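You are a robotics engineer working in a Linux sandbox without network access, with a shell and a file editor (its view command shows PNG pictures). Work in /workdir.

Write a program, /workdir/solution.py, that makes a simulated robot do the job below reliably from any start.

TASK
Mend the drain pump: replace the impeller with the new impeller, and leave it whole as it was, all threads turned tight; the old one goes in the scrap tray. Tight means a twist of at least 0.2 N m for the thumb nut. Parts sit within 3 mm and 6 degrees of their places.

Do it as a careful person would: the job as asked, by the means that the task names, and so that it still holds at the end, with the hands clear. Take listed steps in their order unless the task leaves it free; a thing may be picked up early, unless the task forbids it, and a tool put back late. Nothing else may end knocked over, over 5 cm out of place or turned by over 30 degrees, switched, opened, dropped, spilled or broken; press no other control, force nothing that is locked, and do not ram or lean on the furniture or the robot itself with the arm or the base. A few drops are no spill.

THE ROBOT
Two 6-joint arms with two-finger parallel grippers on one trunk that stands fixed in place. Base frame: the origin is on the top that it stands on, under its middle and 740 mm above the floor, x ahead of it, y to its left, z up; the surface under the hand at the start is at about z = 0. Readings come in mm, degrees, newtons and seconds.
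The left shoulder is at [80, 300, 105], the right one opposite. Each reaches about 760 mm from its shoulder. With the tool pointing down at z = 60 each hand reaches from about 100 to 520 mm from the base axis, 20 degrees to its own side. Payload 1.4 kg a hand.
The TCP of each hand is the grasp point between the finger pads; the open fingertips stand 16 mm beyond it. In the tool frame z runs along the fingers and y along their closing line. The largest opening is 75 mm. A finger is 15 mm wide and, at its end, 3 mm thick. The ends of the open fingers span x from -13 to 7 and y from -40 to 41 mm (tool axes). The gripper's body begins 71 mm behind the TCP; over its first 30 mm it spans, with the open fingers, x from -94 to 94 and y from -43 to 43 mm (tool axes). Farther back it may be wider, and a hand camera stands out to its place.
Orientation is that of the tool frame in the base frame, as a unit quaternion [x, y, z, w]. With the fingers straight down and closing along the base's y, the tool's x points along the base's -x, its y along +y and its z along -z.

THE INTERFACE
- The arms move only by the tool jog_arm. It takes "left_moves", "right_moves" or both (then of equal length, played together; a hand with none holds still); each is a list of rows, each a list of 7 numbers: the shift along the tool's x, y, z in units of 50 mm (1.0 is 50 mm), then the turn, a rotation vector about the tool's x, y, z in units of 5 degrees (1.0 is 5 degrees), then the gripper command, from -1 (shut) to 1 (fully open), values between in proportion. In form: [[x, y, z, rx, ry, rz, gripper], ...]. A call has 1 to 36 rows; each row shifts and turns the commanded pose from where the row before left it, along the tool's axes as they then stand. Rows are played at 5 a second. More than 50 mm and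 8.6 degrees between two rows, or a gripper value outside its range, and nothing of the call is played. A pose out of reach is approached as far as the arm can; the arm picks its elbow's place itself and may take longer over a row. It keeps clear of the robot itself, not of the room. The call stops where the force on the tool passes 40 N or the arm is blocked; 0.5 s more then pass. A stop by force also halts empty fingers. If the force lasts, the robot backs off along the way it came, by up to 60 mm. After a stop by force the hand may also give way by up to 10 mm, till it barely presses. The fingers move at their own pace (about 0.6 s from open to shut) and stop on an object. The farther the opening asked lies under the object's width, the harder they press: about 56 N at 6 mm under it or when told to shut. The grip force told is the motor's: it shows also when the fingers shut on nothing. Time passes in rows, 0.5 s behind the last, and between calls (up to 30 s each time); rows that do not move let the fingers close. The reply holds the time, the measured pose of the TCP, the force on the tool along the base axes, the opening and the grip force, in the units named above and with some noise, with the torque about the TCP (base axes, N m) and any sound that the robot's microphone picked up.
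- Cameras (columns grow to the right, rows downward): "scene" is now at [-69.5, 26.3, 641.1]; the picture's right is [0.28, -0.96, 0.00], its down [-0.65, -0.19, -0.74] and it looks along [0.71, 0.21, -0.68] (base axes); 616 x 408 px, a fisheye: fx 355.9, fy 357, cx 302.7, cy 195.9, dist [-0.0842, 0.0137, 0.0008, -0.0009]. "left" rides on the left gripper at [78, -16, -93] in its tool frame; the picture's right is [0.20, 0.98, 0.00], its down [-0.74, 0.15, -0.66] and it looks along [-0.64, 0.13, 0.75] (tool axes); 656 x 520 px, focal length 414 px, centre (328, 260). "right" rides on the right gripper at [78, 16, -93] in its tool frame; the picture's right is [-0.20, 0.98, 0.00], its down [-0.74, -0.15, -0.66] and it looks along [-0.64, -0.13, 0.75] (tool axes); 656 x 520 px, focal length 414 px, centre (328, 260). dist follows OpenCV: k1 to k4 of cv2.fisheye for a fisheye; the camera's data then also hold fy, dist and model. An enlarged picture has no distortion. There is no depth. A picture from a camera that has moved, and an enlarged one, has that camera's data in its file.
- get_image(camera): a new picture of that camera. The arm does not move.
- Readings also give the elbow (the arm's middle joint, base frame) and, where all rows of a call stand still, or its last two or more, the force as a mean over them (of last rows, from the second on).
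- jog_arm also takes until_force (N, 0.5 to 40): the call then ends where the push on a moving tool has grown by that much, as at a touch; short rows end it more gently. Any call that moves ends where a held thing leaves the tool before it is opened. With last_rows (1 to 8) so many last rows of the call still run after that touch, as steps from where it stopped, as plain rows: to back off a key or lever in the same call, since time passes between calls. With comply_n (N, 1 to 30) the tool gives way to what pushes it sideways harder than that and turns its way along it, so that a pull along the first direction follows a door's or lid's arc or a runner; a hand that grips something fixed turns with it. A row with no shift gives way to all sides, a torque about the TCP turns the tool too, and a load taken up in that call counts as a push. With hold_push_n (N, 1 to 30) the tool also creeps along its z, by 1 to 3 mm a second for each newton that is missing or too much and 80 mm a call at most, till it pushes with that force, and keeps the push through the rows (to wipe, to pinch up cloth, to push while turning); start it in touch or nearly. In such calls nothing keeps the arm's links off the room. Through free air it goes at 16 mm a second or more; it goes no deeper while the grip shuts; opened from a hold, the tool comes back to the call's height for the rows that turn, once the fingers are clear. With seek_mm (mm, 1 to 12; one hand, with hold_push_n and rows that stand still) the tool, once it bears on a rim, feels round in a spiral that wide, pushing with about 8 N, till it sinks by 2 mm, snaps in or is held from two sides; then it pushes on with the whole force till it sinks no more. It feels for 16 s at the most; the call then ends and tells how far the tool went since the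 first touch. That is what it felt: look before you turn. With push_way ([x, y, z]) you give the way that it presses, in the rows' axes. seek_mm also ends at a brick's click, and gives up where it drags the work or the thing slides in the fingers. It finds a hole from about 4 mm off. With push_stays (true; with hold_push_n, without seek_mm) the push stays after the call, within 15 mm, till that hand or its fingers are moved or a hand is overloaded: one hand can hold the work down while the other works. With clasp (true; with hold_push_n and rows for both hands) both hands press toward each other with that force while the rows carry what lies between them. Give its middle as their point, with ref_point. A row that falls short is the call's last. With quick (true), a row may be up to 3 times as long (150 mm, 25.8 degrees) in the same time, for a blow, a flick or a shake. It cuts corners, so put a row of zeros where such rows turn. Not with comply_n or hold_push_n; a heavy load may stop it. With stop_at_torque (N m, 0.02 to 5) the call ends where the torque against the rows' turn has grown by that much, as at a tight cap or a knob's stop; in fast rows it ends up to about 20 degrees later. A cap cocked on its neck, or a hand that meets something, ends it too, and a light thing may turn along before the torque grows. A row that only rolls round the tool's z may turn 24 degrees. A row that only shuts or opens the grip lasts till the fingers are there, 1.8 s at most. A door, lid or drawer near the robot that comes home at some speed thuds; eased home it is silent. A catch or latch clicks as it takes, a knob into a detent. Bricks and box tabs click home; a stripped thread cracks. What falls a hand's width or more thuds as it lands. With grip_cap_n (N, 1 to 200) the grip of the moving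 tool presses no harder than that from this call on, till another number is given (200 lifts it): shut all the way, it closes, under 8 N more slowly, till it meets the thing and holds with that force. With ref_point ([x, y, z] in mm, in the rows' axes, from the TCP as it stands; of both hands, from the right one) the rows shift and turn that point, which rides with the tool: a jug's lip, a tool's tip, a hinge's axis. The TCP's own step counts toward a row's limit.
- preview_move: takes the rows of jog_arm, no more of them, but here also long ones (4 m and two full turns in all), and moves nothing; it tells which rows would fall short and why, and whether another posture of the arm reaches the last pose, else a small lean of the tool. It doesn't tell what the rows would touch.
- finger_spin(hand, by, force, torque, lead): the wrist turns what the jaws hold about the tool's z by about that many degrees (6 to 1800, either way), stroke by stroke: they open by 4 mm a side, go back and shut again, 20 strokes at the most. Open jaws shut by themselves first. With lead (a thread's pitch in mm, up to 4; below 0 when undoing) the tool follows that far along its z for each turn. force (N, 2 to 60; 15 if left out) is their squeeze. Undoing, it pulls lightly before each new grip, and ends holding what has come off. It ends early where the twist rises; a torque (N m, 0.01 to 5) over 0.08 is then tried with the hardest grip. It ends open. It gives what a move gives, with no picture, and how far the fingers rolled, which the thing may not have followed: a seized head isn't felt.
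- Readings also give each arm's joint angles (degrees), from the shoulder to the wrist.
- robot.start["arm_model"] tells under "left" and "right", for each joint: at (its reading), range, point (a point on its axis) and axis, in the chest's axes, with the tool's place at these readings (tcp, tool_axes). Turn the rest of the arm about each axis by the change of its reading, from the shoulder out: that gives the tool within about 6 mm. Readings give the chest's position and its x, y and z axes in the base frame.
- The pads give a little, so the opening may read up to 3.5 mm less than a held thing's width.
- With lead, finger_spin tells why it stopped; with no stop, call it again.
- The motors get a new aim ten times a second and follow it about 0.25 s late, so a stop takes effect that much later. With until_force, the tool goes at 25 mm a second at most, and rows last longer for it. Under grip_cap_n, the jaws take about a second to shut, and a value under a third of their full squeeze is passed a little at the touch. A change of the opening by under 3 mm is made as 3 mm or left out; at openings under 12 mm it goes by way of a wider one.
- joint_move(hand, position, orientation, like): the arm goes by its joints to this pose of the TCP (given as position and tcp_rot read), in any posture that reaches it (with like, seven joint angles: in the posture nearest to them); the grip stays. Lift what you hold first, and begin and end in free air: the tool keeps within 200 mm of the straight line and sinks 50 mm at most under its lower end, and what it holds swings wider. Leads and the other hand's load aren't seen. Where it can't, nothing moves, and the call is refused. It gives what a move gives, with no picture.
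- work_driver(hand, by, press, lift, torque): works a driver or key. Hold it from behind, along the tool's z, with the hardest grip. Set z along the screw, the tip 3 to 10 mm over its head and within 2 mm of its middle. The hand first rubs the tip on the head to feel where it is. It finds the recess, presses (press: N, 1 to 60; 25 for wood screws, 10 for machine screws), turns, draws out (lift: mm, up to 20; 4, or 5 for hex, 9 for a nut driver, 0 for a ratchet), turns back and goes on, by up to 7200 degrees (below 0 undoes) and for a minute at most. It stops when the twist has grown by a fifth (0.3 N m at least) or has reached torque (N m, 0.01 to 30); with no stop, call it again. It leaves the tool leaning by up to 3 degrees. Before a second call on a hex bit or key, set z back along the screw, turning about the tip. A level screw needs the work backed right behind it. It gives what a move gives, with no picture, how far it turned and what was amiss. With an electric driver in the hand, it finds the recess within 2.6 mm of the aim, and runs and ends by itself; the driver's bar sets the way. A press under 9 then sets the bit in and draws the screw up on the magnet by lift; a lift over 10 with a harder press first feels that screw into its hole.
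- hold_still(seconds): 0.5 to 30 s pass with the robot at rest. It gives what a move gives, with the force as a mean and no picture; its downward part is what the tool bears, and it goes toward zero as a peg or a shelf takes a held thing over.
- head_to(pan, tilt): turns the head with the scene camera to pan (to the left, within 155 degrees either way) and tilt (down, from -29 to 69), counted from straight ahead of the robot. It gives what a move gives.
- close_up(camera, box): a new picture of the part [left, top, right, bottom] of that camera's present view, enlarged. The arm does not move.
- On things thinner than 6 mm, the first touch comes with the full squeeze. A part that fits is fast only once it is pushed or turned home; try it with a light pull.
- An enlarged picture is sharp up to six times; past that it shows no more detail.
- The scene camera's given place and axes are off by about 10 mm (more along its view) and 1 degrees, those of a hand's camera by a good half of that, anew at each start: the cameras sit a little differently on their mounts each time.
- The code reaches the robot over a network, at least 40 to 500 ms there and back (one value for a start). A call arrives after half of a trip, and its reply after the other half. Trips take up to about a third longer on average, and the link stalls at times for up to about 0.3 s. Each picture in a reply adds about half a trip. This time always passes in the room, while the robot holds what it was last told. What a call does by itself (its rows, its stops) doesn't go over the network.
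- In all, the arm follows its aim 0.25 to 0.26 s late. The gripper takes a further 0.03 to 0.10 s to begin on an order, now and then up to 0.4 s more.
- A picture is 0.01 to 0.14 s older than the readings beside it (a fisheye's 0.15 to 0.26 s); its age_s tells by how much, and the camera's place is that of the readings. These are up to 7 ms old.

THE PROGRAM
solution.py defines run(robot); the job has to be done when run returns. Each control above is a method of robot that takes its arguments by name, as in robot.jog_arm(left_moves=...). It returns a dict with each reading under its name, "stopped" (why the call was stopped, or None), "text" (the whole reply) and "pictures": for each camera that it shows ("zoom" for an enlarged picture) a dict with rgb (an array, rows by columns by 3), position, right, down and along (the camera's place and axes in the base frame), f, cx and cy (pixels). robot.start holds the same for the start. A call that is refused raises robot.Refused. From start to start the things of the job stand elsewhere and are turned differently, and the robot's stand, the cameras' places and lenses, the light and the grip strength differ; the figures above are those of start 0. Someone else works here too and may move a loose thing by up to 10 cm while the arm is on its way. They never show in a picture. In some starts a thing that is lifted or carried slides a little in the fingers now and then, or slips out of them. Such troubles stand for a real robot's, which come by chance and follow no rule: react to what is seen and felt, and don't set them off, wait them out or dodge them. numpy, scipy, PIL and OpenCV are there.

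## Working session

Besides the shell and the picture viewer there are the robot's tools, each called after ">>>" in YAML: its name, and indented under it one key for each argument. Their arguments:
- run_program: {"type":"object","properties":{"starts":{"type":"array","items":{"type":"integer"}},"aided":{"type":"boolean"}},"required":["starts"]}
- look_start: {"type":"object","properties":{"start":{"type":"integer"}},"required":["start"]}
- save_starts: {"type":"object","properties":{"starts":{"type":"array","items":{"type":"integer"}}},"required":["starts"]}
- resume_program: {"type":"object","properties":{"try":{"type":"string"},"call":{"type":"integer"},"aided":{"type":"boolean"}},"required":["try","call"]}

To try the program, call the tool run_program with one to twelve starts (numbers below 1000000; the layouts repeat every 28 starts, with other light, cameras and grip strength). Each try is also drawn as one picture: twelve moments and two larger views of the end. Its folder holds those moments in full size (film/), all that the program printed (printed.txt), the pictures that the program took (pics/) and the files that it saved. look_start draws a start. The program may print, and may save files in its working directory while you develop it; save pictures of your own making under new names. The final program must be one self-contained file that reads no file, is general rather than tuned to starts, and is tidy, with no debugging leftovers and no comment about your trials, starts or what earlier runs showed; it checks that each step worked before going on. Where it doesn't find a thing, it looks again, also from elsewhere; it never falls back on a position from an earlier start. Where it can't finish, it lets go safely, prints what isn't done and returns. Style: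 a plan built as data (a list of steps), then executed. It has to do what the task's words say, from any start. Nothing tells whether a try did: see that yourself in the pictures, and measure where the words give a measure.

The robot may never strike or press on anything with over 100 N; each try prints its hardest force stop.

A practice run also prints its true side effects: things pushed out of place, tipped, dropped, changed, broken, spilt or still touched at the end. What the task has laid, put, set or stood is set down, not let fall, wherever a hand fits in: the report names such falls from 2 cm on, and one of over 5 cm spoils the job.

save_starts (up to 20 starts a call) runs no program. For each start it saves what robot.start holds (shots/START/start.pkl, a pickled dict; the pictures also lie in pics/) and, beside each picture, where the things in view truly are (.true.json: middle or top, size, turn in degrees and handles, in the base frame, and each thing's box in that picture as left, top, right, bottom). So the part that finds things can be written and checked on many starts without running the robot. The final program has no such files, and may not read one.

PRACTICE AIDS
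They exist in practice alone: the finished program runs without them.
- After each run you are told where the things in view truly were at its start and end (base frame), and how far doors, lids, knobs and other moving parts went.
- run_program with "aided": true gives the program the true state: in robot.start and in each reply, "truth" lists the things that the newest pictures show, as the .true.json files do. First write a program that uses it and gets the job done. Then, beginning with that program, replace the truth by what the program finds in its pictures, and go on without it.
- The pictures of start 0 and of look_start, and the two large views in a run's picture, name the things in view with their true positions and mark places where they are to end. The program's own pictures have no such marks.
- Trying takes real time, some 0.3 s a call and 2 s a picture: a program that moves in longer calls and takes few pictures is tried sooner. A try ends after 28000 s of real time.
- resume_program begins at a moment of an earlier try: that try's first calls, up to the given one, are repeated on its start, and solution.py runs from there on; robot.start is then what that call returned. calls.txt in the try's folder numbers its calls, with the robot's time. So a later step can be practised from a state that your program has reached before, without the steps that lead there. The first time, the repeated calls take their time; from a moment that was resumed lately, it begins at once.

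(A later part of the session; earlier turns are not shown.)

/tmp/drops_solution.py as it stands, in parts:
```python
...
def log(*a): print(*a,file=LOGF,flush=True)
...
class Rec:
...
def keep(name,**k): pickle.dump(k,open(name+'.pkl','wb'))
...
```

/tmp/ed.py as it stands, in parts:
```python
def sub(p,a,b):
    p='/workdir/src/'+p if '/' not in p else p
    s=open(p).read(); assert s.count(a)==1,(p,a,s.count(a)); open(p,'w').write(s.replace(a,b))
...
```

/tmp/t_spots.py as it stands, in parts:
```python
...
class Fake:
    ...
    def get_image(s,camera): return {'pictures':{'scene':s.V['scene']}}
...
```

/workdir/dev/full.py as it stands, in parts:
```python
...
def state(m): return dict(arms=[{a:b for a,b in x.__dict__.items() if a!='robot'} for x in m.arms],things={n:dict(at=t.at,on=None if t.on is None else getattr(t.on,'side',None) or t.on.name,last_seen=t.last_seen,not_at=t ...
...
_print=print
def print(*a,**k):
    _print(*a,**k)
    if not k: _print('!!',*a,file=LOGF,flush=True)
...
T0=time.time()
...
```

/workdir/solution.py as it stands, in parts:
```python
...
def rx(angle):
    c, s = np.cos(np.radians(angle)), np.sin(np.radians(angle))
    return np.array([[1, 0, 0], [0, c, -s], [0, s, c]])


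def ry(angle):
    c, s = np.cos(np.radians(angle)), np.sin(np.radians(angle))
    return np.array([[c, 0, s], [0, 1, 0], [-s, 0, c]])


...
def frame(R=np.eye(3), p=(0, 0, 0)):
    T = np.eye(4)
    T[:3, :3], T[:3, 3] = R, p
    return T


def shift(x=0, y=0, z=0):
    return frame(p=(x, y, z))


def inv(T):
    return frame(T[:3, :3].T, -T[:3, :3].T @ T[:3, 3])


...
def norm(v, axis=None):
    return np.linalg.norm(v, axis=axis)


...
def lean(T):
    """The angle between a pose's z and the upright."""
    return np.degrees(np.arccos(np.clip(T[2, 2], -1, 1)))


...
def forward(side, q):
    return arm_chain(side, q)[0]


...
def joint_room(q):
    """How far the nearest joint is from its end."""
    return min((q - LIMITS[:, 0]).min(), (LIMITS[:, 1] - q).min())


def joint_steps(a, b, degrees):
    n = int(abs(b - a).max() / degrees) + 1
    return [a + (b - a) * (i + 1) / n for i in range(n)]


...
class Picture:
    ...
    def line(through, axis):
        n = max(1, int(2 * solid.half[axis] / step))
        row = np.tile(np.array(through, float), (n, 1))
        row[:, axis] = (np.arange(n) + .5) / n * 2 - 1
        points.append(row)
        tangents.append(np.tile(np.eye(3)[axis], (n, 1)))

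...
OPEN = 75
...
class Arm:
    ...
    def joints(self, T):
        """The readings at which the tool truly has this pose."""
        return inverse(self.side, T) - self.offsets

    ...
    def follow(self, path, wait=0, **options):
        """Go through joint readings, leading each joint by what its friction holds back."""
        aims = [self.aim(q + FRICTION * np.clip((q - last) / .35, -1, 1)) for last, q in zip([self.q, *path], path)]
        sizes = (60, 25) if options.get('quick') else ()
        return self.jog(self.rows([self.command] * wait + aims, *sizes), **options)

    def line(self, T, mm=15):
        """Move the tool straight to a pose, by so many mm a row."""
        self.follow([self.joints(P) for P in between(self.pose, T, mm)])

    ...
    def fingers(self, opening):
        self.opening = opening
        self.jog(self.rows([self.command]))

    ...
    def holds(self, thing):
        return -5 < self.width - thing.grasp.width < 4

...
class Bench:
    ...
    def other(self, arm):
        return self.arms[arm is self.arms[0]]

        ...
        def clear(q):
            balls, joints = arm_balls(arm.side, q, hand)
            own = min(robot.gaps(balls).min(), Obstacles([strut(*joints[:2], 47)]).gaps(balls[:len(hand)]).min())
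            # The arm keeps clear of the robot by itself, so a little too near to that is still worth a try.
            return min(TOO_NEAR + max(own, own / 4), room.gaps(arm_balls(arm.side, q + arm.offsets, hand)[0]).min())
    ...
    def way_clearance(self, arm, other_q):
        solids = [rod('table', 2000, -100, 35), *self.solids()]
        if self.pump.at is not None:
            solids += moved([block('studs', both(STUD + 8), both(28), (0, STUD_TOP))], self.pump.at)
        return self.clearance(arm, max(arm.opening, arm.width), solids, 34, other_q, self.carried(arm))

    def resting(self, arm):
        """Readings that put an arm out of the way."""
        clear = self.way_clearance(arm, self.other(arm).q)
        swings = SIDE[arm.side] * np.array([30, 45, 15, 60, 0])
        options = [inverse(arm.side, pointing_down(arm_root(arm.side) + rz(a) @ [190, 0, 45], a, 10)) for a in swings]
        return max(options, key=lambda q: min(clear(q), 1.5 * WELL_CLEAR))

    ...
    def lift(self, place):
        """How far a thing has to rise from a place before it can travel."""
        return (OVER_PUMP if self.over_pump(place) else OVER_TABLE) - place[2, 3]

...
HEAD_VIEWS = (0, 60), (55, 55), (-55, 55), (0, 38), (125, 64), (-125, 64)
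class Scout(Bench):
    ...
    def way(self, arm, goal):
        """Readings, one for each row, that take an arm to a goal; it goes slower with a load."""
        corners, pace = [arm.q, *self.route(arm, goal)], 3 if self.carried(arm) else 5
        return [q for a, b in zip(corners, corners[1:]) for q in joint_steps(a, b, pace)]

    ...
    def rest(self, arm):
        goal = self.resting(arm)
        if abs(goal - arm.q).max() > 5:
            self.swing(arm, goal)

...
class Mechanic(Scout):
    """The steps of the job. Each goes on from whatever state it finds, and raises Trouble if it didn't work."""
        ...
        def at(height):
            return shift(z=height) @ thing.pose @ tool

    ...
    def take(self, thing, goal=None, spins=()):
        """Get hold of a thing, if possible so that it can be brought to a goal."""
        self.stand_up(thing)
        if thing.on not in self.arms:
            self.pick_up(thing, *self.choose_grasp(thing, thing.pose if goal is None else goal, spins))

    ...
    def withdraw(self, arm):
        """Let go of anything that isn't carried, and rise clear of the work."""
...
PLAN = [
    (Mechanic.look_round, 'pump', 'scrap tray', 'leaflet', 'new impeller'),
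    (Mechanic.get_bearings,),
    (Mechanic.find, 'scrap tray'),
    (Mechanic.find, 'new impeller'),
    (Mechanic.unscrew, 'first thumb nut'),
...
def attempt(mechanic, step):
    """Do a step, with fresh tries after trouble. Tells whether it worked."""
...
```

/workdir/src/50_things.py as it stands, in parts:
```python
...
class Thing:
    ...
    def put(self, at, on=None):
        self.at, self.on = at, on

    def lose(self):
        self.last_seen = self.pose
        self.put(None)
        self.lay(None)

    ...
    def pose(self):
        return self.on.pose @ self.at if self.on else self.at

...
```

```bash
cd /workdir && cat > /tmp/e5.py <<'EOF'
from ed import *
sub('50_things.py','''        self.last_seen = self.pose
        self.put(None)''','''        if self.at is not None:
            self.last_seen = self.pose
        self.put(None)''')
EOF
PYTHONPATH=dev python /tmp/e5.py; cat > dev/drops2.py <<'EOF'

def drop(m,t):
    rng=np.random.default_rng(Rec.n); seat=m.pump.at@t.seat.pose
    m.take(t,seat,(0,)); arm=t.on
    goal=shift(z=m.lift(seat))@seat@inv(t.at)
    q=arm.joints(goal)
    if joint_room(q)<3: q=m.resting(arm)
    m.rest(m.other(arm)); way=m.way(arm,q)
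    ok=[i for i,q in enumerate(way) if norm((forward(arm.side,q)-m.pump.at)[:2,3])>115] or [0]
    k=rng.choice(ok); arm.follow(way[:k+1]); clear=m.way_clearance(arm,m.other(arm).q)
    for _ in range(30):
        T=shift(z=rng.uniform(10,40))@arm.pose@frame(rx(rng.uniform(-70,70))@ry(rng.uniform(-70,70))); q=arm.joints(T)
        if lean(T@t.at)>45 and joint_room(q)>4 and abs(q-arm.q).max()<90 and all(clear(x)>15 for x in joint_steps(arm.q,q,4)):
            arm.follow(joint_steps(arm.q,q,5)); break
    m.height=arm.pose[2,3]; arm.fingers(OPEN); t.lose(); arm.line(arm.pose@shift(z=-30)); m.robot.hold_still(seconds=1); m.withdraw(arm); m.rest(arm)
def truly(r,name):
    for pan,tilt in HEAD_VIEWS[:3]:
        r.head_to(pan=pan,tilt=tilt); r.get_image(camera='scene')
        x=[x for x in r.truth if x['name']==name]
        if x: return x[0]
def run(robot):
    r=Rec(robot); m=Mechanic(r)
    for step in PLAN[:10]:
        if not attempt(m,step): print('GAVE UP'); return
    live={'volute':'pump volute','lint chamber':'lint chamber'}; out=[]
    for k in range(9):
        for name,true_name in list(live.items()):
            if time.time()-T0>3600: break
            if not attempt(m,(drop,name)): out.append((name[:3],'NO DROP')); live={}; break
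            x=truly(r,true_name); log('DROP',x); n=Rec.n; keep(f'drop{n}',**state(m))
            ok=attempt(m,(Mechanic.stand_up,name)); y=truly(r,true_name); log('RIGHTED',ok,y)
            out.append((name[:3],n,x and x['tilt'],ok,y and y['tilt'],Rec.n-n))
            if not ok or y and y['tilt']>20: live={}; break
    attempt(m,(Mechanic.clear_hands,)); keep('end',**state(m)); _print(out,'END',Rec.n)
TRIES=7
EOF
./mk.sh; cat dev/drops2.py >> solution.py; python -c "import ast;ast.parse(open('solution.py').read())"
```

```text
(no output)
```

>>> run_program:
  starts: [21,25,20,0,5,15,24,22]
  aided: true

```text
start 21: the program ran to its end; ended at 671 s after 328 calls; force stops 0; side effects: none; picture: runs/048_start21/film.png
truly, at the start (base frame, mm): seal ring middle [250.0, 50.0, 62.0], turned -90.0 degrees; pump volute middle [250.0, 44.0, 80.0], turned -90.0 degrees; lint chamber middle [250.0, 57.0, 112.0], turned -90.0 degrees; new impeller middle [115.0, 17.0, 12.0], turned 64.0 degrees; thumb nut middle [250.0, 96.0, 132.0], turned -90.0 degrees; thumb nut middle [250.0, 4.0, 132.0], turned -90.0 degrees; scrap top [251.0, -150.0, 4.0], turned -88.0 degrees; pump leaflet middle [506.0, 40.0, 133.0], turned -81.0 degrees; scrap tray middle [251.0, -150.0, 11.0], turned -88.0 degrees
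truly, at the end (base frame, mm): seal ring middle [250.0, 50.0, 63.0], turned -90.0 degrees; pump volute middle [389.0, 319.0, 15.0], turned -24.0 degrees; lint chamber middle [291.0, 313.0, 17.0], turned -22.0 degrees; new impeller middle [115.0, 17.0, 12.0], turned 64.0 degrees; thumb nut middle [247.0, 206.0, 8.0], turned -10.0 degrees; thumb nut middle [120.0, -94.0, 8.0], turned -61.0 degrees; impeller middle [250.0, 50.0, 76.0], turned -90.0 degrees; scrap top [251.0, -150.0, 4.0], turned -88.0 degrees; scrap tray middle [251.0, -150.0, 11.0], turned -88.0 degrees
drop volute: the volute has to be taken another way
drop volute: no hand can get at the volute
drop volute: no hand can get at the volute
drop volute: no hand can get at the volute
drop volute: no hand can get at the volute
drop volute: no hand can get at the volute
drop volute: no hand can get at the volute
[('vol', 284, 0, True, 0, 4), ('lin', 306, 0, True, 0, 8), ('vol', 'NO DROP')] END 328

start 25: the program ran to its end; ended at 2112 s after 931 calls; force stops 0; side effects: dp chamber was dropped, not set down; dp volute was dropped, not set down; picture: runs/048_start25/film.png
truly, at the start (base frame, mm): pump volute middle [250.0, 44.0, 80.0], turned -90.0 degrees; lint chamber middle [250.0, 57.0, 112.0], turned -90.0 degrees; new impeller middle [342.0, -84.0, 12.0], turned -93.0 degrees; thumb nut middle [250.0, 96.0, 132.0], turned -90.0 degrees; thumb nut middle [250.0, 4.0, 132.0], turned -90.0 degrees; scrap top [188.0, -216.0, 4.0], turned -76.0 degrees; scrap tray middle [188.0, -216.0, 11.0], turned -76.0 degrees; pump leaflet middle [508.0, 0.0, 133.0], turned -83.0 degrees
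truly, at the end (base frame, mm): seal ring middle [250.0, 50.0, 63.0], turned -90.0 degrees; pump volute middle [353.0, 188.0, 15.0], turned -111.0 degrees; lint chamber middle [454.0, -349.0, 17.0], turned 61.0 degrees; new impeller middle [342.0, -84.0, 12.0], turned -93.0 degrees; thumb nut middle [123.0, 53.0, 8.0], turned -37.0 degrees; thumb nut middle [134.0, -60.0, 8.0], turned 26.0 degrees; impeller middle [250.0, 50.0, 76.0], turned -90.0 degrees; scrap top [188.0, -216.0, 4.0], turned -76.0 degrees; scrap tray middle [188.0, -216.0, 11.0], turned -76.0 degrees
stand up volute: the volute is not where it was
[('vol', 317, 90, True, 0, 54), ('lin', 394, 176, True, 0, 147), ('vol', 564, 90, True, 0, 41), ('lin', 626, 0, True, 0, 7), ('vol', 656, 180, True, 0, 213), ('lin', 890, 0, True, 0, 12), ('vol', 922, 0, True, 0, 8)] END 931

start 20: the program ran to its end; ended at 1061 s after 434 calls; force stops 0; side effects: none; picture: runs/048_start20/film.png
truly, at the start (base frame, mm): pump volute middle [287.0, -146.0, 80.0], turned -45.0 degrees; lint chamber middle [278.0, -136.0, 112.0], turned -45.0 degrees; new impeller middle [414.0, -186.0, 12.0], turned -67.0 degrees; thumb nut middle [250.0, -109.0, 132.0], turned -45.0 degrees; thumb nut middle [315.0, -174.0, 132.0], turned -45.0 degrees; scrap top [323.0, -369.0, 4.0], turned -18.0 degrees; scrap tray middle [323.0, -369.0, 11.0], turned -18.0 degrees; pump leaflet middle [480.0, 36.0, 133.0], turned -62.0 degrees
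truly, at the end (base frame, mm): seal ring middle [282.0, -142.0, 63.0], turned -45.0 degrees; pump volute middle [123.0, -302.0, 15.0], turned -99.0 degrees; lint chamber middle [310.0, 401.0, 17.0], turned -139.0 degrees; new impeller middle [414.0, -186.0, 12.0], turned -67.0 degrees; thumb nut middle [177.0, -43.0, 8.0], turned 38.0 degrees; thumb nut middle [123.0, -122.0, 8.0], turned 89.0 degrees; impeller middle [283.0, -141.0, 76.0], turned -45.0 degrees; scrap top [323.0, -369.0, 4.0], turned -18.0 degrees; scrap tray middle [323.0, -369.0, 11.0], turned -18.0 degrees; pump leaflet middle [483.0, 37.0, 133.0], turned -63.0 degrees
drop volute: no hand can get at the volute
drop volute: no hand can get at the volute
drop volute: no hand can get at the volute
drop volute: no hand can get at the volute
drop volute: no hand can get at the volute
drop volute: no hand can get at the volute
drop volute: no hand can get at the volute
[('vol', 332, 0, True, 0, 13), ('lin', 365, 90, True, 0, 37), ('vol', 'NO DROP')] END 434

start 0: the program ran to its end; ended at 1658 s after 685 calls; force stops 0; side effects: dp volute was dropped, not set down; picture: runs/048_start0/film.png
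truly, at the start (base frame, mm): pump volute middle [250.0, 44.0, 80.0], turned -90.0 degrees; lint chamber middle [250.0, 57.0, 112.0], turned -90.0 degrees; new impeller middle [130.0, -131.0, 12.0], turned -48.0 degrees; thumb nut middle [250.0, 96.0, 132.0], turned -90.0 degrees; thumb nut middle [250.0, 4.0, 132.0], turned -90.0 degrees; scrap top [269.0, -249.0, 4.0], turned -51.0 degrees; scrap tray middle [269.0, -249.0, 11.0], turned -51.0 degrees; pump leaflet middle [521.0, 12.0, 133.0], turned -94.0 degrees
truly, at the end (base frame, mm): seal ring middle [251.0, 50.0, 63.0], turned -90.0 degrees; pump volute middle [403.0, 290.0, 15.0], turned 76.0 degrees; lint chamber middle [358.0, 365.0, 17.0], turned 67.0 degrees; new impeller middle [130.0, -131.0, 12.0], turned -48.0 degrees; thumb nut middle [131.0, 57.0, 8.0], turned -53.0 degrees; thumb nut middle [250.0, 209.0, 8.0], turned 45.0 degrees; impeller middle [250.0, 50.0, 76.0], turned -90.0 degrees; scrap top [269.0, -249.0, 4.0], turned -51.0 degrees; scrap tray middle [269.0, -249.0, 11.0], turned -51.0 degrees
drop volute: the volute is not where it was
drop lint chamber: no hand can get at the lint chamber
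drop lint chamber: no hand can get at the lint chamber
drop lint chamber: no hand can get at the lint chamber
drop lint chamber: no hand can get at the lint chamber
drop lint chamber: no hand can get at the lint chamber
drop lint chamber: no hand can get at the lint chamber
drop lint chamber: no hand can get at the lint chamber
[('vol', 294, 180, True, 0, 149), ('lin', 462, 176, True, 0, 41), ('vol', 538, 0, True, 0, 8), ('lin', 565, 0, True, 0, 4), ('vol', 591, 90, True, 0, 37), ('lin', 646, 0, True, 0, 4), ('vol', 669, 0, True, 0, 4), ('lin', 'NO DROP')] END 685

start 5: the program ran to its end; ended at 2372 s after 571 calls; force stops 0; side effects: none; picture: runs/048_start5/film.png
truly, at the start (base frame, mm): pump volute middle [250.0, 144.0, 80.0], turned -90.0 degrees; lint chamber middle [250.0, 157.0, 112.0], turned -90.0 degrees; new impeller middle [148.0, -9.0, 12.0], turned -61.0 degrees; thumb nut middle [250.0, 196.0, 132.0], turned -90.0 degrees; thumb nut middle [250.0, 104.0, 132.0], turned -90.0 degrees; scrap top [230.0, -130.0, 4.0], turned -112.0 degrees; pump leaflet middle [512.0, 26.0, 133.0], turned -82.0 degrees; scrap tray middle [230.0, -130.0, 11.0], turned -112.0 degrees
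truly, at the end (base frame, mm): seal ring middle [250.0, 150.0, 63.0], turned -90.0 degrees; pump volute middle [267.0, 319.0, 23.0], turned 134.0 degrees; lint chamber middle [380.0, 278.0, 17.0], turned -93.0 degrees; new impeller middle [148.0, -9.0, 12.0], turned -61.0 degrees; thumb nut middle [129.0, 115.0, 8.0], turned -100.0 degrees; thumb nut middle [305.0, 318.0, 8.0], turned -28.0 degrees; impeller middle [250.0, 150.0, 76.0], turned -90.0 degrees; scrap top [230.0, -130.0, 4.0], turned -112.0 degrees; scrap tray middle [230.0, -130.0, 11.0], turned -112.0 degrees
stand up volute: the volute is not where it was
stand up volute: the volute is not where it was
stand up volute: no hand can get at the volute
stand up volute: the volute is not where it was
[('vol', 275, 90, True, 0, 40), ('lin', 334, 0, True, 0, 7), ('vol', 360, 160, True, 160, 211)] END 571

start 15: the program ran to its end; ended at 2172 s after 827 calls; force stops 0; side effects: none; picture: runs/048_start15/film.png
truly, at the start (base frame, mm): seal ring middle [250.0, 0.0, 62.0], turned -90.0 degrees; pump volute middle [250.0, -6.0, 80.0], turned -90.0 degrees; lint chamber middle [250.0, 7.0, 112.0], turned -90.0 degrees; new impeller middle [158.0, -270.0, 12.0], turned 89.0 degrees; thumb nut middle [250.0, 46.0, 132.0], turned -90.0 degrees; thumb nut middle [250.0, -46.0, 132.0], turned -90.0 degrees; scrap top [294.0, -227.0, 4.0], turned -113.0 degrees; scrap tray middle [294.0, -227.0, 11.0], turned -113.0 degrees; pump leaflet middle [509.0, -52.0, 133.0], turned -92.0 degrees
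truly, at the end (base frame, mm): seal ring middle [250.0, 0.0, 63.0], turned -90.0 degrees; pump volute middle [388.0, 315.0, 15.0], turned -44.0 degrees; lint chamber middle [202.0, 401.0, 17.0], turned -151.0 degrees; new impeller middle [158.0, -270.0, 12.0], turned 89.0 degrees; thumb nut middle [126.0, 36.0, 8.0], turned -58.0 degrees; thumb nut middle [128.0, -80.0, 8.0], turned -116.0 degrees; impeller middle [250.0, 0.0, 76.0], turned -90.0 degrees; scrap top [294.0, -227.0, 4.0], turned -113.0 degrees; scrap tray middle [294.0, -227.0, 11.0], turned -113.0 degrees; pump leaflet middle [510.0, -53.0, 133.0], turned -92.0 degrees
[('vol', 282, 0, True, 0, 9), ('lin', 312, 176, True, 0, 72), ('vol', 404, 90, True, 0, 45), ('lin', 467, 0, True, 0, 7), ('vol', 493, 180, True, 0, 139), ('lin', 652, 0, True, 0, 7), ('vol', 680, 152, True, 0, 146)] END 827

start 24: the program ran to its end; ended at 632 s after 306 calls; force stops 0; side effects: none; picture: runs/048_start24/film.png
truly, at the start (base frame, mm): seal ring middle [250.0, 0.0, 62.0], turned -90.0 degrees; pump volute middle [250.0, -6.0, 80.0], turned -90.0 degrees; lint chamber middle [250.0, 7.0, 112.0], turned -90.0 degrees; new impeller middle [274.0, 169.0, 12.0], turned 86.0 degrees; thumb nut middle [250.0, 46.0, 132.0], turned -90.0 degrees; thumb nut middle [250.0, -46.0, 132.0], turned -90.0 degrees; scrap top [167.0, -158.0, 4.0], turned -100.0 degrees; pump leaflet middle [494.0, -59.0, 133.0], turned -76.0 degrees; scrap tray middle [167.0, -158.0, 11.0], turned -100.0 degrees
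truly, at the end (base frame, mm): seal ring middle [250.0, 0.0, 63.0], turned -90.0 degrees; pump volute middle [327.0, 104.0, 15.0], turned -61.0 degrees; lint chamber middle [366.0, 273.0, 17.0], turned -4.0 degrees; new impeller middle [274.0, 169.0, 12.0], turned 86.0 degrees; thumb nut middle [129.0, 39.0, 8.0], turned -58.0 degrees; thumb nut middle [302.0, -152.0, 8.0], turned -71.0 degrees; impeller middle [250.0, 0.0, 76.0], turned -90.0 degrees; scrap top [167.0, -158.0, 4.0], turned -100.0 degrees; scrap tray middle [167.0, -158.0, 11.0], turned -100.0 degrees; pump leaflet middle [494.0, -59.0, 133.0], turned -76.0 degrees
stand up volute: no hand can get at the volute
stand up volute: no hand can get at the volute
stand up volute: no hand can get at the volute
stand up volute: no hand can get at the volute
stand up volute: no hand can get at the volute
stand up volute: no hand can get at the volute
stand up volute: no hand can get at the volute
[('vol', 279, 180, False, 180, 26)] END 306

start 22: the program ran to its end; ended at 5549 s after 1172 calls; force stops 0; side effects: none; picture: runs/048_start22/film.png
truly, at the start (base frame, mm): seal ring middle [250.0, 50.0, 62.0], turned -90.0 degrees; pump volute middle [250.0, 44.0, 80.0], turned -90.0 degrees; lint chamber middle [250.0, 57.0, 112.0], turned -90.0 degrees; new impeller middle [47.0, -87.0, 12.0], turned 11.0 degrees; thumb nut middle [250.0, 96.0, 132.0], turned -90.0 degrees; thumb nut middle [250.0, 4.0, 132.0], turned -90.0 degrees; scrap top [205.0, -183.0, 4.0], turned -128.0 degrees; scrap tray middle [205.0, -183.0, 11.0], turned -128.0 degrees; pump leaflet middle [450.0, 53.0, 133.0], turned -91.0 degrees
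truly, at the end (base frame, mm): seal ring middle [250.0, 50.0, 63.0], turned -90.0 degrees; pump volute middle [369.0, 361.0, 15.0], turned -89.0 degrees; lint chamber middle [258.0, 136.0, 30.0], turned 120.0 degrees; new impeller middle [47.0, -87.0, 12.0], turned 11.0 degrees; thumb nut middle [255.0, 210.0, 8.0], turned 13.0 degrees; thumb nut middle [117.0, 78.0, 8.0], turned -61.0 degrees; impeller middle [250.0, 50.0, 76.0], turned -90.0 degrees; scrap top [205.0, -183.0, 4.0], turned -128.0 degrees; scrap tray middle [205.0, -183.0, 11.0], turned -128.0 degrees; pump leaflet middle [450.0, 53.0, 133.0], turned -91.0 degrees
stand up lint chamber: the lint chamber is nowhere to be seen
stand up lint chamber: the lint chamber is nowhere to be seen
stand up lint chamber: the lint chamber is nowhere to be seen
stand up lint chamber: the lint chamber is nowhere to be seen
stand up lint chamber: the lint chamber is nowhere to be seen
stand up lint chamber: the lint chamber is nowhere to be seen
stand up lint chamber: the lint chamber is nowhere to be seen
[('vol', 292, 180, True, 0, 81), ('lin', 393, 101, False, 101, 778)] END 1172
```

```bash
cd /workdir && cp /tmp/final_1.py solution.py
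```

```text
(no output)
```

```bash
cd /workdir && cmp solution.py /tmp/final_1.py && echo "solution.py = final_1"
for s in 25 0 15 22; do echo == $s; grep -E "^DROP|^RIGHTED|choose_righting \[|^!!|< search_view|TRUTH" runs/048_start$s/log.txt | grep -v "seal ring\|TRUTH" | cut -c1-150 | awk '/search_view/{printf "%.2f ", $3; next} {print ""; printf "%s ", $0}' | sed 's/np.float64//g' | cut -c1-260 | head -48; echo; done
```

```text
solution.py = final_1
== 25
0.87 0.80 0.74 0.75 0.74 0.76 0.74 0.85 
DROP {'name': 'pump volute', 'centre': [446.0, 458.0, 25.0], 'size': [120.0, 56.0, 30.0], 'yaw': -63.0, 'tilt': 90, 'foot_top_z': [-26.0, 77.0]} 0.67 0.67 0.98 
  < choose_righting ['left', Hold(yaw=-90, tilt=-15, roll=0, turn=50)] 0.81 
RIGHTED True {'name': 'pump volute', 'centre': [362.0, 397.0, 15.0], 'size': [120.0, 56.0, 30.0], 'yaw': 117.0, 'tilt': 0, 'foot_top_z': [0.0, 30.0]} 
DROP {'name': 'lint chamber', 'centre': [353.0, 186.0, 17.0], 'size': [122.0, 56.0, 34.0], 'yaw': -106.0, 'tilt': 176, 'foot_top_z': [-5.0, 38.0]} 0.60 0.79 
  < choose_righting ['left', Hold(yaw=-20, tilt=(22.5), roll=-20, turn=(35.5))] 0.60 0.83 
  < choose_righting ['right', Hold(yaw=160, tilt=(41.0), roll=-20, turn=(91.0))] 0.82 
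  < choose_righting ['right', Hold(yaw=180, tilt=(41.0), roll=0, turn=(91.0))] 0.68 0.68 
  < choose_righting ['right', Hold(yaw=-90, tilt=0, roll=0, turn=50)] 0.82 
RIGHTED True {'name': 'lint chamber', 'centre': [392.0, -371.0, 17.0], 'size': [122.0, 56.0, 34.0], 'yaw': -81.0, 'tilt': 0, 'foot_top_z': [0.0, 34.0] 
DROP {'name': 'pump volute', 'centre': [448.0, 296.0, 25.0], 'size': [120.0, 56.0, 30.0], 'yaw': 73.0, 'tilt': 90, 'foot_top_z': [-26.0, 77.0]} 0.64 1.18 
  < choose_righting ['left', Hold(yaw=90, tilt=0, roll=0, turn=50)] 0.96 
RIGHTED True {'name': 'pump volute', 'centre': [337.0, 400.0, 15.0], 'size': [120.0, 56.0, 30.0], 'yaw': 50.0, 'tilt': 0, 'foot_top_z': [0.0, 30.0]} 
DROP {'name': 'lint chamber', 'centre': [481.0, -446.0, 17.0], 'size': [122.0, 56.0, 34.0], 'yaw': -55.0, 'tilt': 0, 'foot_top_z': [0.0, 34.0]} 0.60 0.77 
RIGHTED True {'name': 'lint chamber', 'centre': [481.0, -446.0, 17.0], 'size': [122.0, 56.0, 34.0], 'yaw': -55.0, 'tilt': 0, 'foot_top_z': [0.0, 34.0] 
DROP {'name': 'pump volute', 'centre': [314.0, 341.0, 15.0], 'size': [120.0, 56.0, 30.0], 'yaw': 126.0, 'tilt': 180, 'foot_top_z': [0.0, 30.0]} 0.92 
  < choose_righting ['left', Hold(yaw=0, tilt=(-33.0), roll=0, turn=(91.0))] 0.60 0.91 
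  < choose_righting ['left', Hold(yaw=180, tilt=(41.0), roll=0, turn=(91.0))] 0.84 
  < choose_righting ['left', Hold(yaw=0, tilt=(-33.0), roll=0, turn=(91.0))] 0.60 0.77 
  < choose_righting ['left', Hold(yaw=180, tilt=(41.0), roll=0, turn=(91.0))] 
!! stand up volute: the volute is not where it was 0.60 0.81 
  < choose_righting ['left', Hold(yaw=180, tilt=(4.0), roll=0, turn=(54.0))] 1.04 
  < choose_righting ['left', Hold(yaw=0, tilt=(-14.5), roll=0, turn=(72.5))] 0.60 0.82 
  < choose_righting ['left', Hold(yaw=-90, tilt=30, roll=0, turn=50)] 0.73 
RIGHTED True {'name': 'pump volute', 'centre': [335.0, 398.0, 15.0], 'size': [120.0, 56.0, 30.0], 'yaw': -18.0, 'tilt': 0, 'foot_top_z': [0.0, 30.0]} 
DROP {'name': 'lint chamber', 'centre': [454.0, -349.0, 17.0], 'size': [122.0, 56.0, 34.0], 'yaw': 61.0, 'tilt': 0, 'foot_top_z': [0.0, 34.0]} 0.62 0.62 0.97 
RIGHTED True {'name': 'lint chamber', 'centre': [454.0, -349.0, 17.0], 'size': [122.0, 56.0, 34.0], 'yaw': 61.0, 'tilt': 0, 'foot_top_z': [0.0, 34.0]} 
DROP {'name': 'pump volute', 'centre': [353.0, 188.0, 15.0], 'size': [120.0, 56.0, 30.0], 'yaw': -111.0, 'tilt': 0, 'foot_top_z': [0.0, 30.0]} 0.60 0.96 
RIGHTED True {'name': 'pump volute', 'centre': [353.0, 188.0, 15.0], 'size': [120.0, 56.0, 30.0], 'yaw': -111.0, 'tilt': 0, 'foot_top_z': [0.0, 30.0]} 

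== 0
0.88 0.81 0.79 0.75 0.78 
DROP {'name': 'pump volute', 'centre': [347.0, 70.0, 15.0], 'size': [120.0, 56.0, 30.0], 'yaw': -96.0, 'tilt': 180, 'foot_top_z': [0.0, 30.0]} 0.60 0.60 1.04 
  < choose_righting ['right', Hold(yaw=180, tilt=(41.0), roll=0, turn=(91.0))] 1.13 
  < choose_righting ['left', Hold(yaw=180, tilt=(41.0), roll=0, turn=(91.0))] 1.09 
  < choose_righting ['left', Hold(yaw=180, tilt=(41.0), roll=0, turn=(91.0))] 0.60 1.01 
  < choose_righting ['left', Hold(yaw=90, tilt=0, roll=0, turn=50)] 0.99 
RIGHTED True {'name': 'pump volute', 'centre': [344.0, 207.0, 15.0], 'size': [120.0, 56.0, 30.0], 'yaw': -161.0, 'tilt': 0, 'foot_top_z': [0.0, 30.0]} 
DROP {'name': 'lint chamber', 'centre': [371.0, 316.0, 17.0], 'size': [122.0, 56.0, 34.0], 'yaw': -15.0, 'tilt': 176, 'foot_top_z': [-5.0, 38.0]} 0.79 
  < choose_righting ['left', Hold(yaw=180, tilt=(41.0), roll=0, turn=(91.0))] 0.60 0.60 0.91 
RIGHTED True {'name': 'lint chamber', 'centre': [235.0, 357.0, 17.0], 'size': [122.0, 56.0, 34.0], 'yaw': 43.0, 'tilt': 0, 'foot_top_z': [0.0, 34.0]} 
!! drop volute: the volute is not where it was 0.96 
DROP {'name': 'pump volute', 'centre': [165.0, 196.0, 15.0], 'size': [120.0, 56.0, 30.0], 'yaw': -62.0, 'tilt': 0, 'foot_top_z': [0.0, 30.0]} 0.60 0.85 
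RIGHTED True {'name': 'pump volute', 'centre': [165.0, 196.0, 15.0], 'size': [120.0, 56.0, 30.0], 'yaw': -62.0, 'tilt': 0, 'foot_top_z': [0.0, 30.0]} 
DROP {'name': 'lint chamber', 'centre': [370.0, 379.0, 17.0], 'size': [122.0, 56.0, 34.0], 'yaw': 74.0, 'tilt': 0, 'foot_top_z': [0.0, 34.0]} 0.80 
RIGHTED True {'name': 'lint chamber', 'centre': [370.0, 379.0, 17.0], 'size': [122.0, 56.0, 34.0], 'yaw': 74.0, 'tilt': 0, 'foot_top_z': [0.0, 34.0]} 
DROP {'name': 'pump volute', 'centre': [192.0, 214.0, 25.0], 'size': [120.0, 56.0, 30.0], 'yaw': -42.0, 'tilt': 90, 'foot_top_z': [-26.0, 77.0]} 0.60 1.02 
  < choose_righting ['left', Hold(yaw=90, tilt=-15, roll=0, turn=50)] 0.89 
RIGHTED True {'name': 'pump volute', 'centre': [364.0, 218.0, 15.0], 'size': [120.0, 56.0, 30.0], 'yaw': 13.0, 'tilt': 0, 'foot_top_z': [0.0, 30.0]} 
DROP {'name': 'lint chamber', 'centre': [361.0, 363.0, 17.0], 'size': [122.0, 56.0, 34.0], 'yaw': 68.0, 'tilt': 0, 'foot_top_z': [0.0, 34.0]} 0.82 
RIGHTED True {'name': 'lint chamber', 'centre': [361.0, 363.0, 17.0], 'size': [122.0, 56.0, 34.0], 'yaw': 68.0, 'tilt': 0, 'foot_top_z': [0.0, 34.0]} 
DROP {'name': 'pump volute', 'centre': [403.0, 290.0, 15.0], 'size': [120.0, 56.0, 30.0], 'yaw': 76.0, 'tilt': 0, 'foot_top_z': [0.0, 30.0]} 0.76 
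RIGHTED True {'name': 'pump volute', 'centre': [403.0, 290.0, 15.0], 'size': [120.0, 56.0, 30.0], 'yaw': 76.0, 'tilt': 0, 'foot_top_z': [0.0, 30.0]} 
!! drop lint chamber: no hand can get at the lint chamber 0.82 
!! drop lint chamber: no hand can get at the lint chamber 0.81 
!! drop lint chamber: no hand can get at the lint chamber 0.81 
!! drop lint chamber: no hand can get at the lint chamber 0.81 
!! drop lint chamber: no hand can get at the lint chamber 0.80 
!! drop lint chamber: no hand can get at the lint chamber 0.80 
!! drop lint chamber: no hand can get at the lint chamber 

== 15
0.89 0.83 0.80 0.81 
DROP {'name': 'pump volute', 'centre': [311.0, 271.0, 15.0], 'size': [120.0, 56.0, 30.0], 'yaw': 147.0, 'tilt': 0, 'foot_top_z': [0.0, 30.0]} 0.62 0.87 
RIGHTED True {'name': 'pump volute', 'centre': [311.0, 271.0, 15.0], 'size': [120.0, 56.0, 30.0], 'yaw': 147.0, 'tilt': 0, 'foot_top_z': [0.0, 30.0]} 
DROP {'name': 'lint chamber', 'centre': [234.0, 216.0, 17.0], 'size': [122.0, 56.0, 34.0], 'yaw': 6.0, 'tilt': 176, 'foot_top_z': [-5.0, 38.0]} 0.60 0.81 
  < choose_righting ['left', Hold(yaw=180, tilt=(22.5), roll=0, turn=(72.5))] 0.74 
  < choose_righting ['left', Hold(yaw=-90, tilt=0, roll=0, turn=50)] 0.84 
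RIGHTED True {'name': 'lint chamber', 'centre': [260.0, 159.0, 17.0], 'size': [122.0, 56.0, 34.0], 'yaw': 89.0, 'tilt': 0, 'foot_top_z': [0.0, 34.0]} 
DROP {'name': 'pump volute', 'centre': [323.0, 464.0, 28.0], 'size': [120.0, 56.0, 30.0], 'yaw': -145.0, 'tilt': 90, 'foot_top_z': [0.0, 56.0]} 0.62 1.18 
  < choose_righting ['left', Hold(yaw=90, tilt=0, roll=0, turn=50)] 0.88 
RIGHTED True {'name': 'pump volute', 'centre': [366.0, 392.0, 15.0], 'size': [120.0, 56.0, 30.0], 'yaw': -158.0, 'tilt': 0, 'foot_top_z': [0.0, 30.0]} 
DROP {'name': 'lint chamber', 'centre': [175.0, 387.0, 17.0], 'size': [122.0, 56.0, 34.0], 'yaw': -163.0, 'tilt': 0, 'foot_top_z': [0.0, 34.0]} 0.60 0.93 
RIGHTED True {'name': 'lint chamber', 'centre': [175.0, 387.0, 17.0], 'size': [122.0, 56.0, 34.0], 'yaw': -163.0, 'tilt': 0, 'foot_top_z': [0.0, 34.0] 
DROP {'name': 'pump volute', 'centre': [363.0, 368.0, 15.0], 'size': [120.0, 56.0, 30.0], 'yaw': -99.0, 'tilt': 180, 'foot_top_z': [0.0, 30.0]} 0.95 
  < choose_righting ['left', Hold(yaw=0, tilt=(-33.0), roll=0, turn=(91.0))] 0.60 0.91 
  < choose_righting ['left', Hold(yaw=0, tilt=(-33.0), roll=0, turn=(91.0))] 0.60 0.95 
  < choose_righting ['left', Hold(yaw=0, tilt=(-33.0), roll=0, turn=(91.0))] 0.60 1.24 
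  < choose_righting ['left', Hold(yaw=-90, tilt=0, roll=0, turn=50)] 0.79 
RIGHTED True {'name': 'pump volute', 'centre': [291.0, 234.0, 15.0], 'size': [120.0, 56.0, 30.0], 'yaw': -95.0, 'tilt': 0, 'foot_top_z': [0.0, 30.0]} 
DROP {'name': 'lint chamber', 'centre': [202.0, 401.0, 17.0], 'size': [122.0, 56.0, 34.0], 'yaw': -151.0, 'tilt': 0, 'foot_top_z': [0.0, 34.0]} 0.60 0.84 
RIGHTED True {'name': 'lint chamber', 'centre': [202.0, 401.0, 17.0], 'size': [122.0, 56.0, 34.0], 'yaw': -151.0, 'tilt': 0, 'foot_top_z': [0.0, 34.0] 
DROP {'name': 'pump volute', 'centre': [392.0, 196.0, 29.0], 'size': [120.0, 56.0, 30.0], 'yaw': -121.0, 'tilt': 152, 'foot_top_z': [-1.0, 59.0]} 0.60 1.01 
  < choose_righting ['left', Hold(yaw=160, tilt=(41.0), roll=-20, turn=(91.0))] 0.99 
  < choose_righting ['left', Hold(yaw=0, tilt=(-14.5), roll=0, turn=(72.5))] 0.60 0.97 
  < choose_righting ['left', Hold(yaw=-20, tilt=(4.0), roll=-20, turn=(54.0))] 0.60 0.77 
  < choose_righting ['left', Hold(yaw=-90, tilt=15, roll=0, turn=50)] 0.81 
RIGHTED True {'name': 'pump volute', 'centre': [388.0, 315.0, 15.0], 'size': [120.0, 56.0, 30.0], 'yaw': -44.0, 'tilt': 0, 'foot_top_z': [0.0, 30.0]} 

== 22
0.87 0.85 0.78 0.75 0.75 0.75 
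DROP {'name': 'pump volute', 'centre': [573.0, 428.0, 15.0], 'size': [120.0, 56.0, 30.0], 'yaw': -121.0, 'tilt': 180, 'foot_top_z': [0.0, 30.0]} 0.60 0.93 
  < choose_righting ['left', Hold(yaw=180, tilt=(41.0), roll=0, turn=(91.0))] 0.61 0.95 
  < choose_righting ['left', Hold(yaw=-90, tilt=0, roll=0, turn=50)] 0.83 
RIGHTED True {'name': 'pump volute', 'centre': [369.0, 361.0, 15.0], 'size': [120.0, 56.0, 30.0], 'yaw': -89.0, 'tilt': 0, 'foot_top_z': [0.0, 30.0]} 
DROP {'name': 'lint chamber', 'centre': [258.0, 136.0, 30.0], 'size': [122.0, 56.0, 34.0], 'yaw': 120.0, 'tilt': 101, 'foot_top_z': [-10.0, 70.0]} 0.60 0.60 0.60 0.60 0.60 0.60 0.60 0.60 0.60 0.60 0.60 0.60 0.60 0.60 0.60 0.60 0.60 0.60 0.60 0.60 0.60 0.60 0.6
!! stand up lint chamber: the lint chamber is nowhere to be seen 0.60 0.60 0.60 0.60 0.60 0.60 0.60 0.60 0.60 0.60 0.60 0.60 0.60 0.60 0.60 0.60 0.60 0.60 0.60 0.60 0.60 0.60 0.60 0.60 0.60 
!! stand up lint chamber: the lint chamber is nowhere to be seen 0.60 0.60 0.60 0.60 0.60 0.60 0.60 0.60 0.60 0.60 0.60 0.60 0.60 0.60 0.60 0.60 0.60 0.60 0.60 0.60 0.60 0.60 0.60 0.60 0.60 
!! stand up lint chamber: the lint chamber is nowhere to be seen 0.60 0.60 0.60 0.60 0.60 0.60 0.60 0.60 0.60 0.60 0.60 0.60 0.60 0.60 0.60 0.60 0.60 0.60 0.60 0.60 0.60 0.60 0.60 0.60 0.60 
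!! stand up lint chamber: the lint chamber is nowhere to be seen 0.60 0.60 0.60 0.60 0.60 0.60 0.60 0.60 0.60 0.60 0.60 0.60 0.60 0.60 0.60 0.60 0.60 0.60 0.60 0.60 0.60 0.60 0.60 0.60 0.60 
!! stand up lint chamber: the lint chamber is nowhere to be seen 0.60 0.60 0.60 0.60 0.60 0.60 0.60 0.60 0.60 0.60 0.60 0.60 0.60 0.60 0.60 0.60 0.60 0.60 0.60 0.60 0.60 0.60 0.60 0.60 0.60 
!! stand up lint chamber: the lint chamber is nowhere to be seen 0.60 0.60 0.60 0.60 0.60 0.60 0.60 0.60 0.60 0.60 0.60 0.60 0.60 0.60 0.60 0.60 0.60 0.60 0.60 0.60 0.60 0.60 0.60 0.60 0.60 
!! stand up lint chamber: the lint chamber is nowhere to be seen 
RIGHTED False {'name': 'lint chamber', 'centre': [258.0, 136.0, 30.0], 'size': [122.0, 56.0, 34.0], 'yaw': 120.0, 'tilt': 101, 'foot_top_z': [-10.0, 7 
```

```bash
cd /workdir && cat src/*.py > solution.py && cp solution.py /tmp/final_2.py && python -c "
import ast;s=open('solution.py').read();ast.parse(s);print(len(s.splitlines()),max(map(len,s.splitlines())))" && grep -nE "open\(|pickle|truth|\.tip\(|\.tips\b.*thing\.tips|Falls" solution.py; diff /tmp/final_1.py solution.py | grep -c '^[<>]'
```

```text
1738 120
164
```

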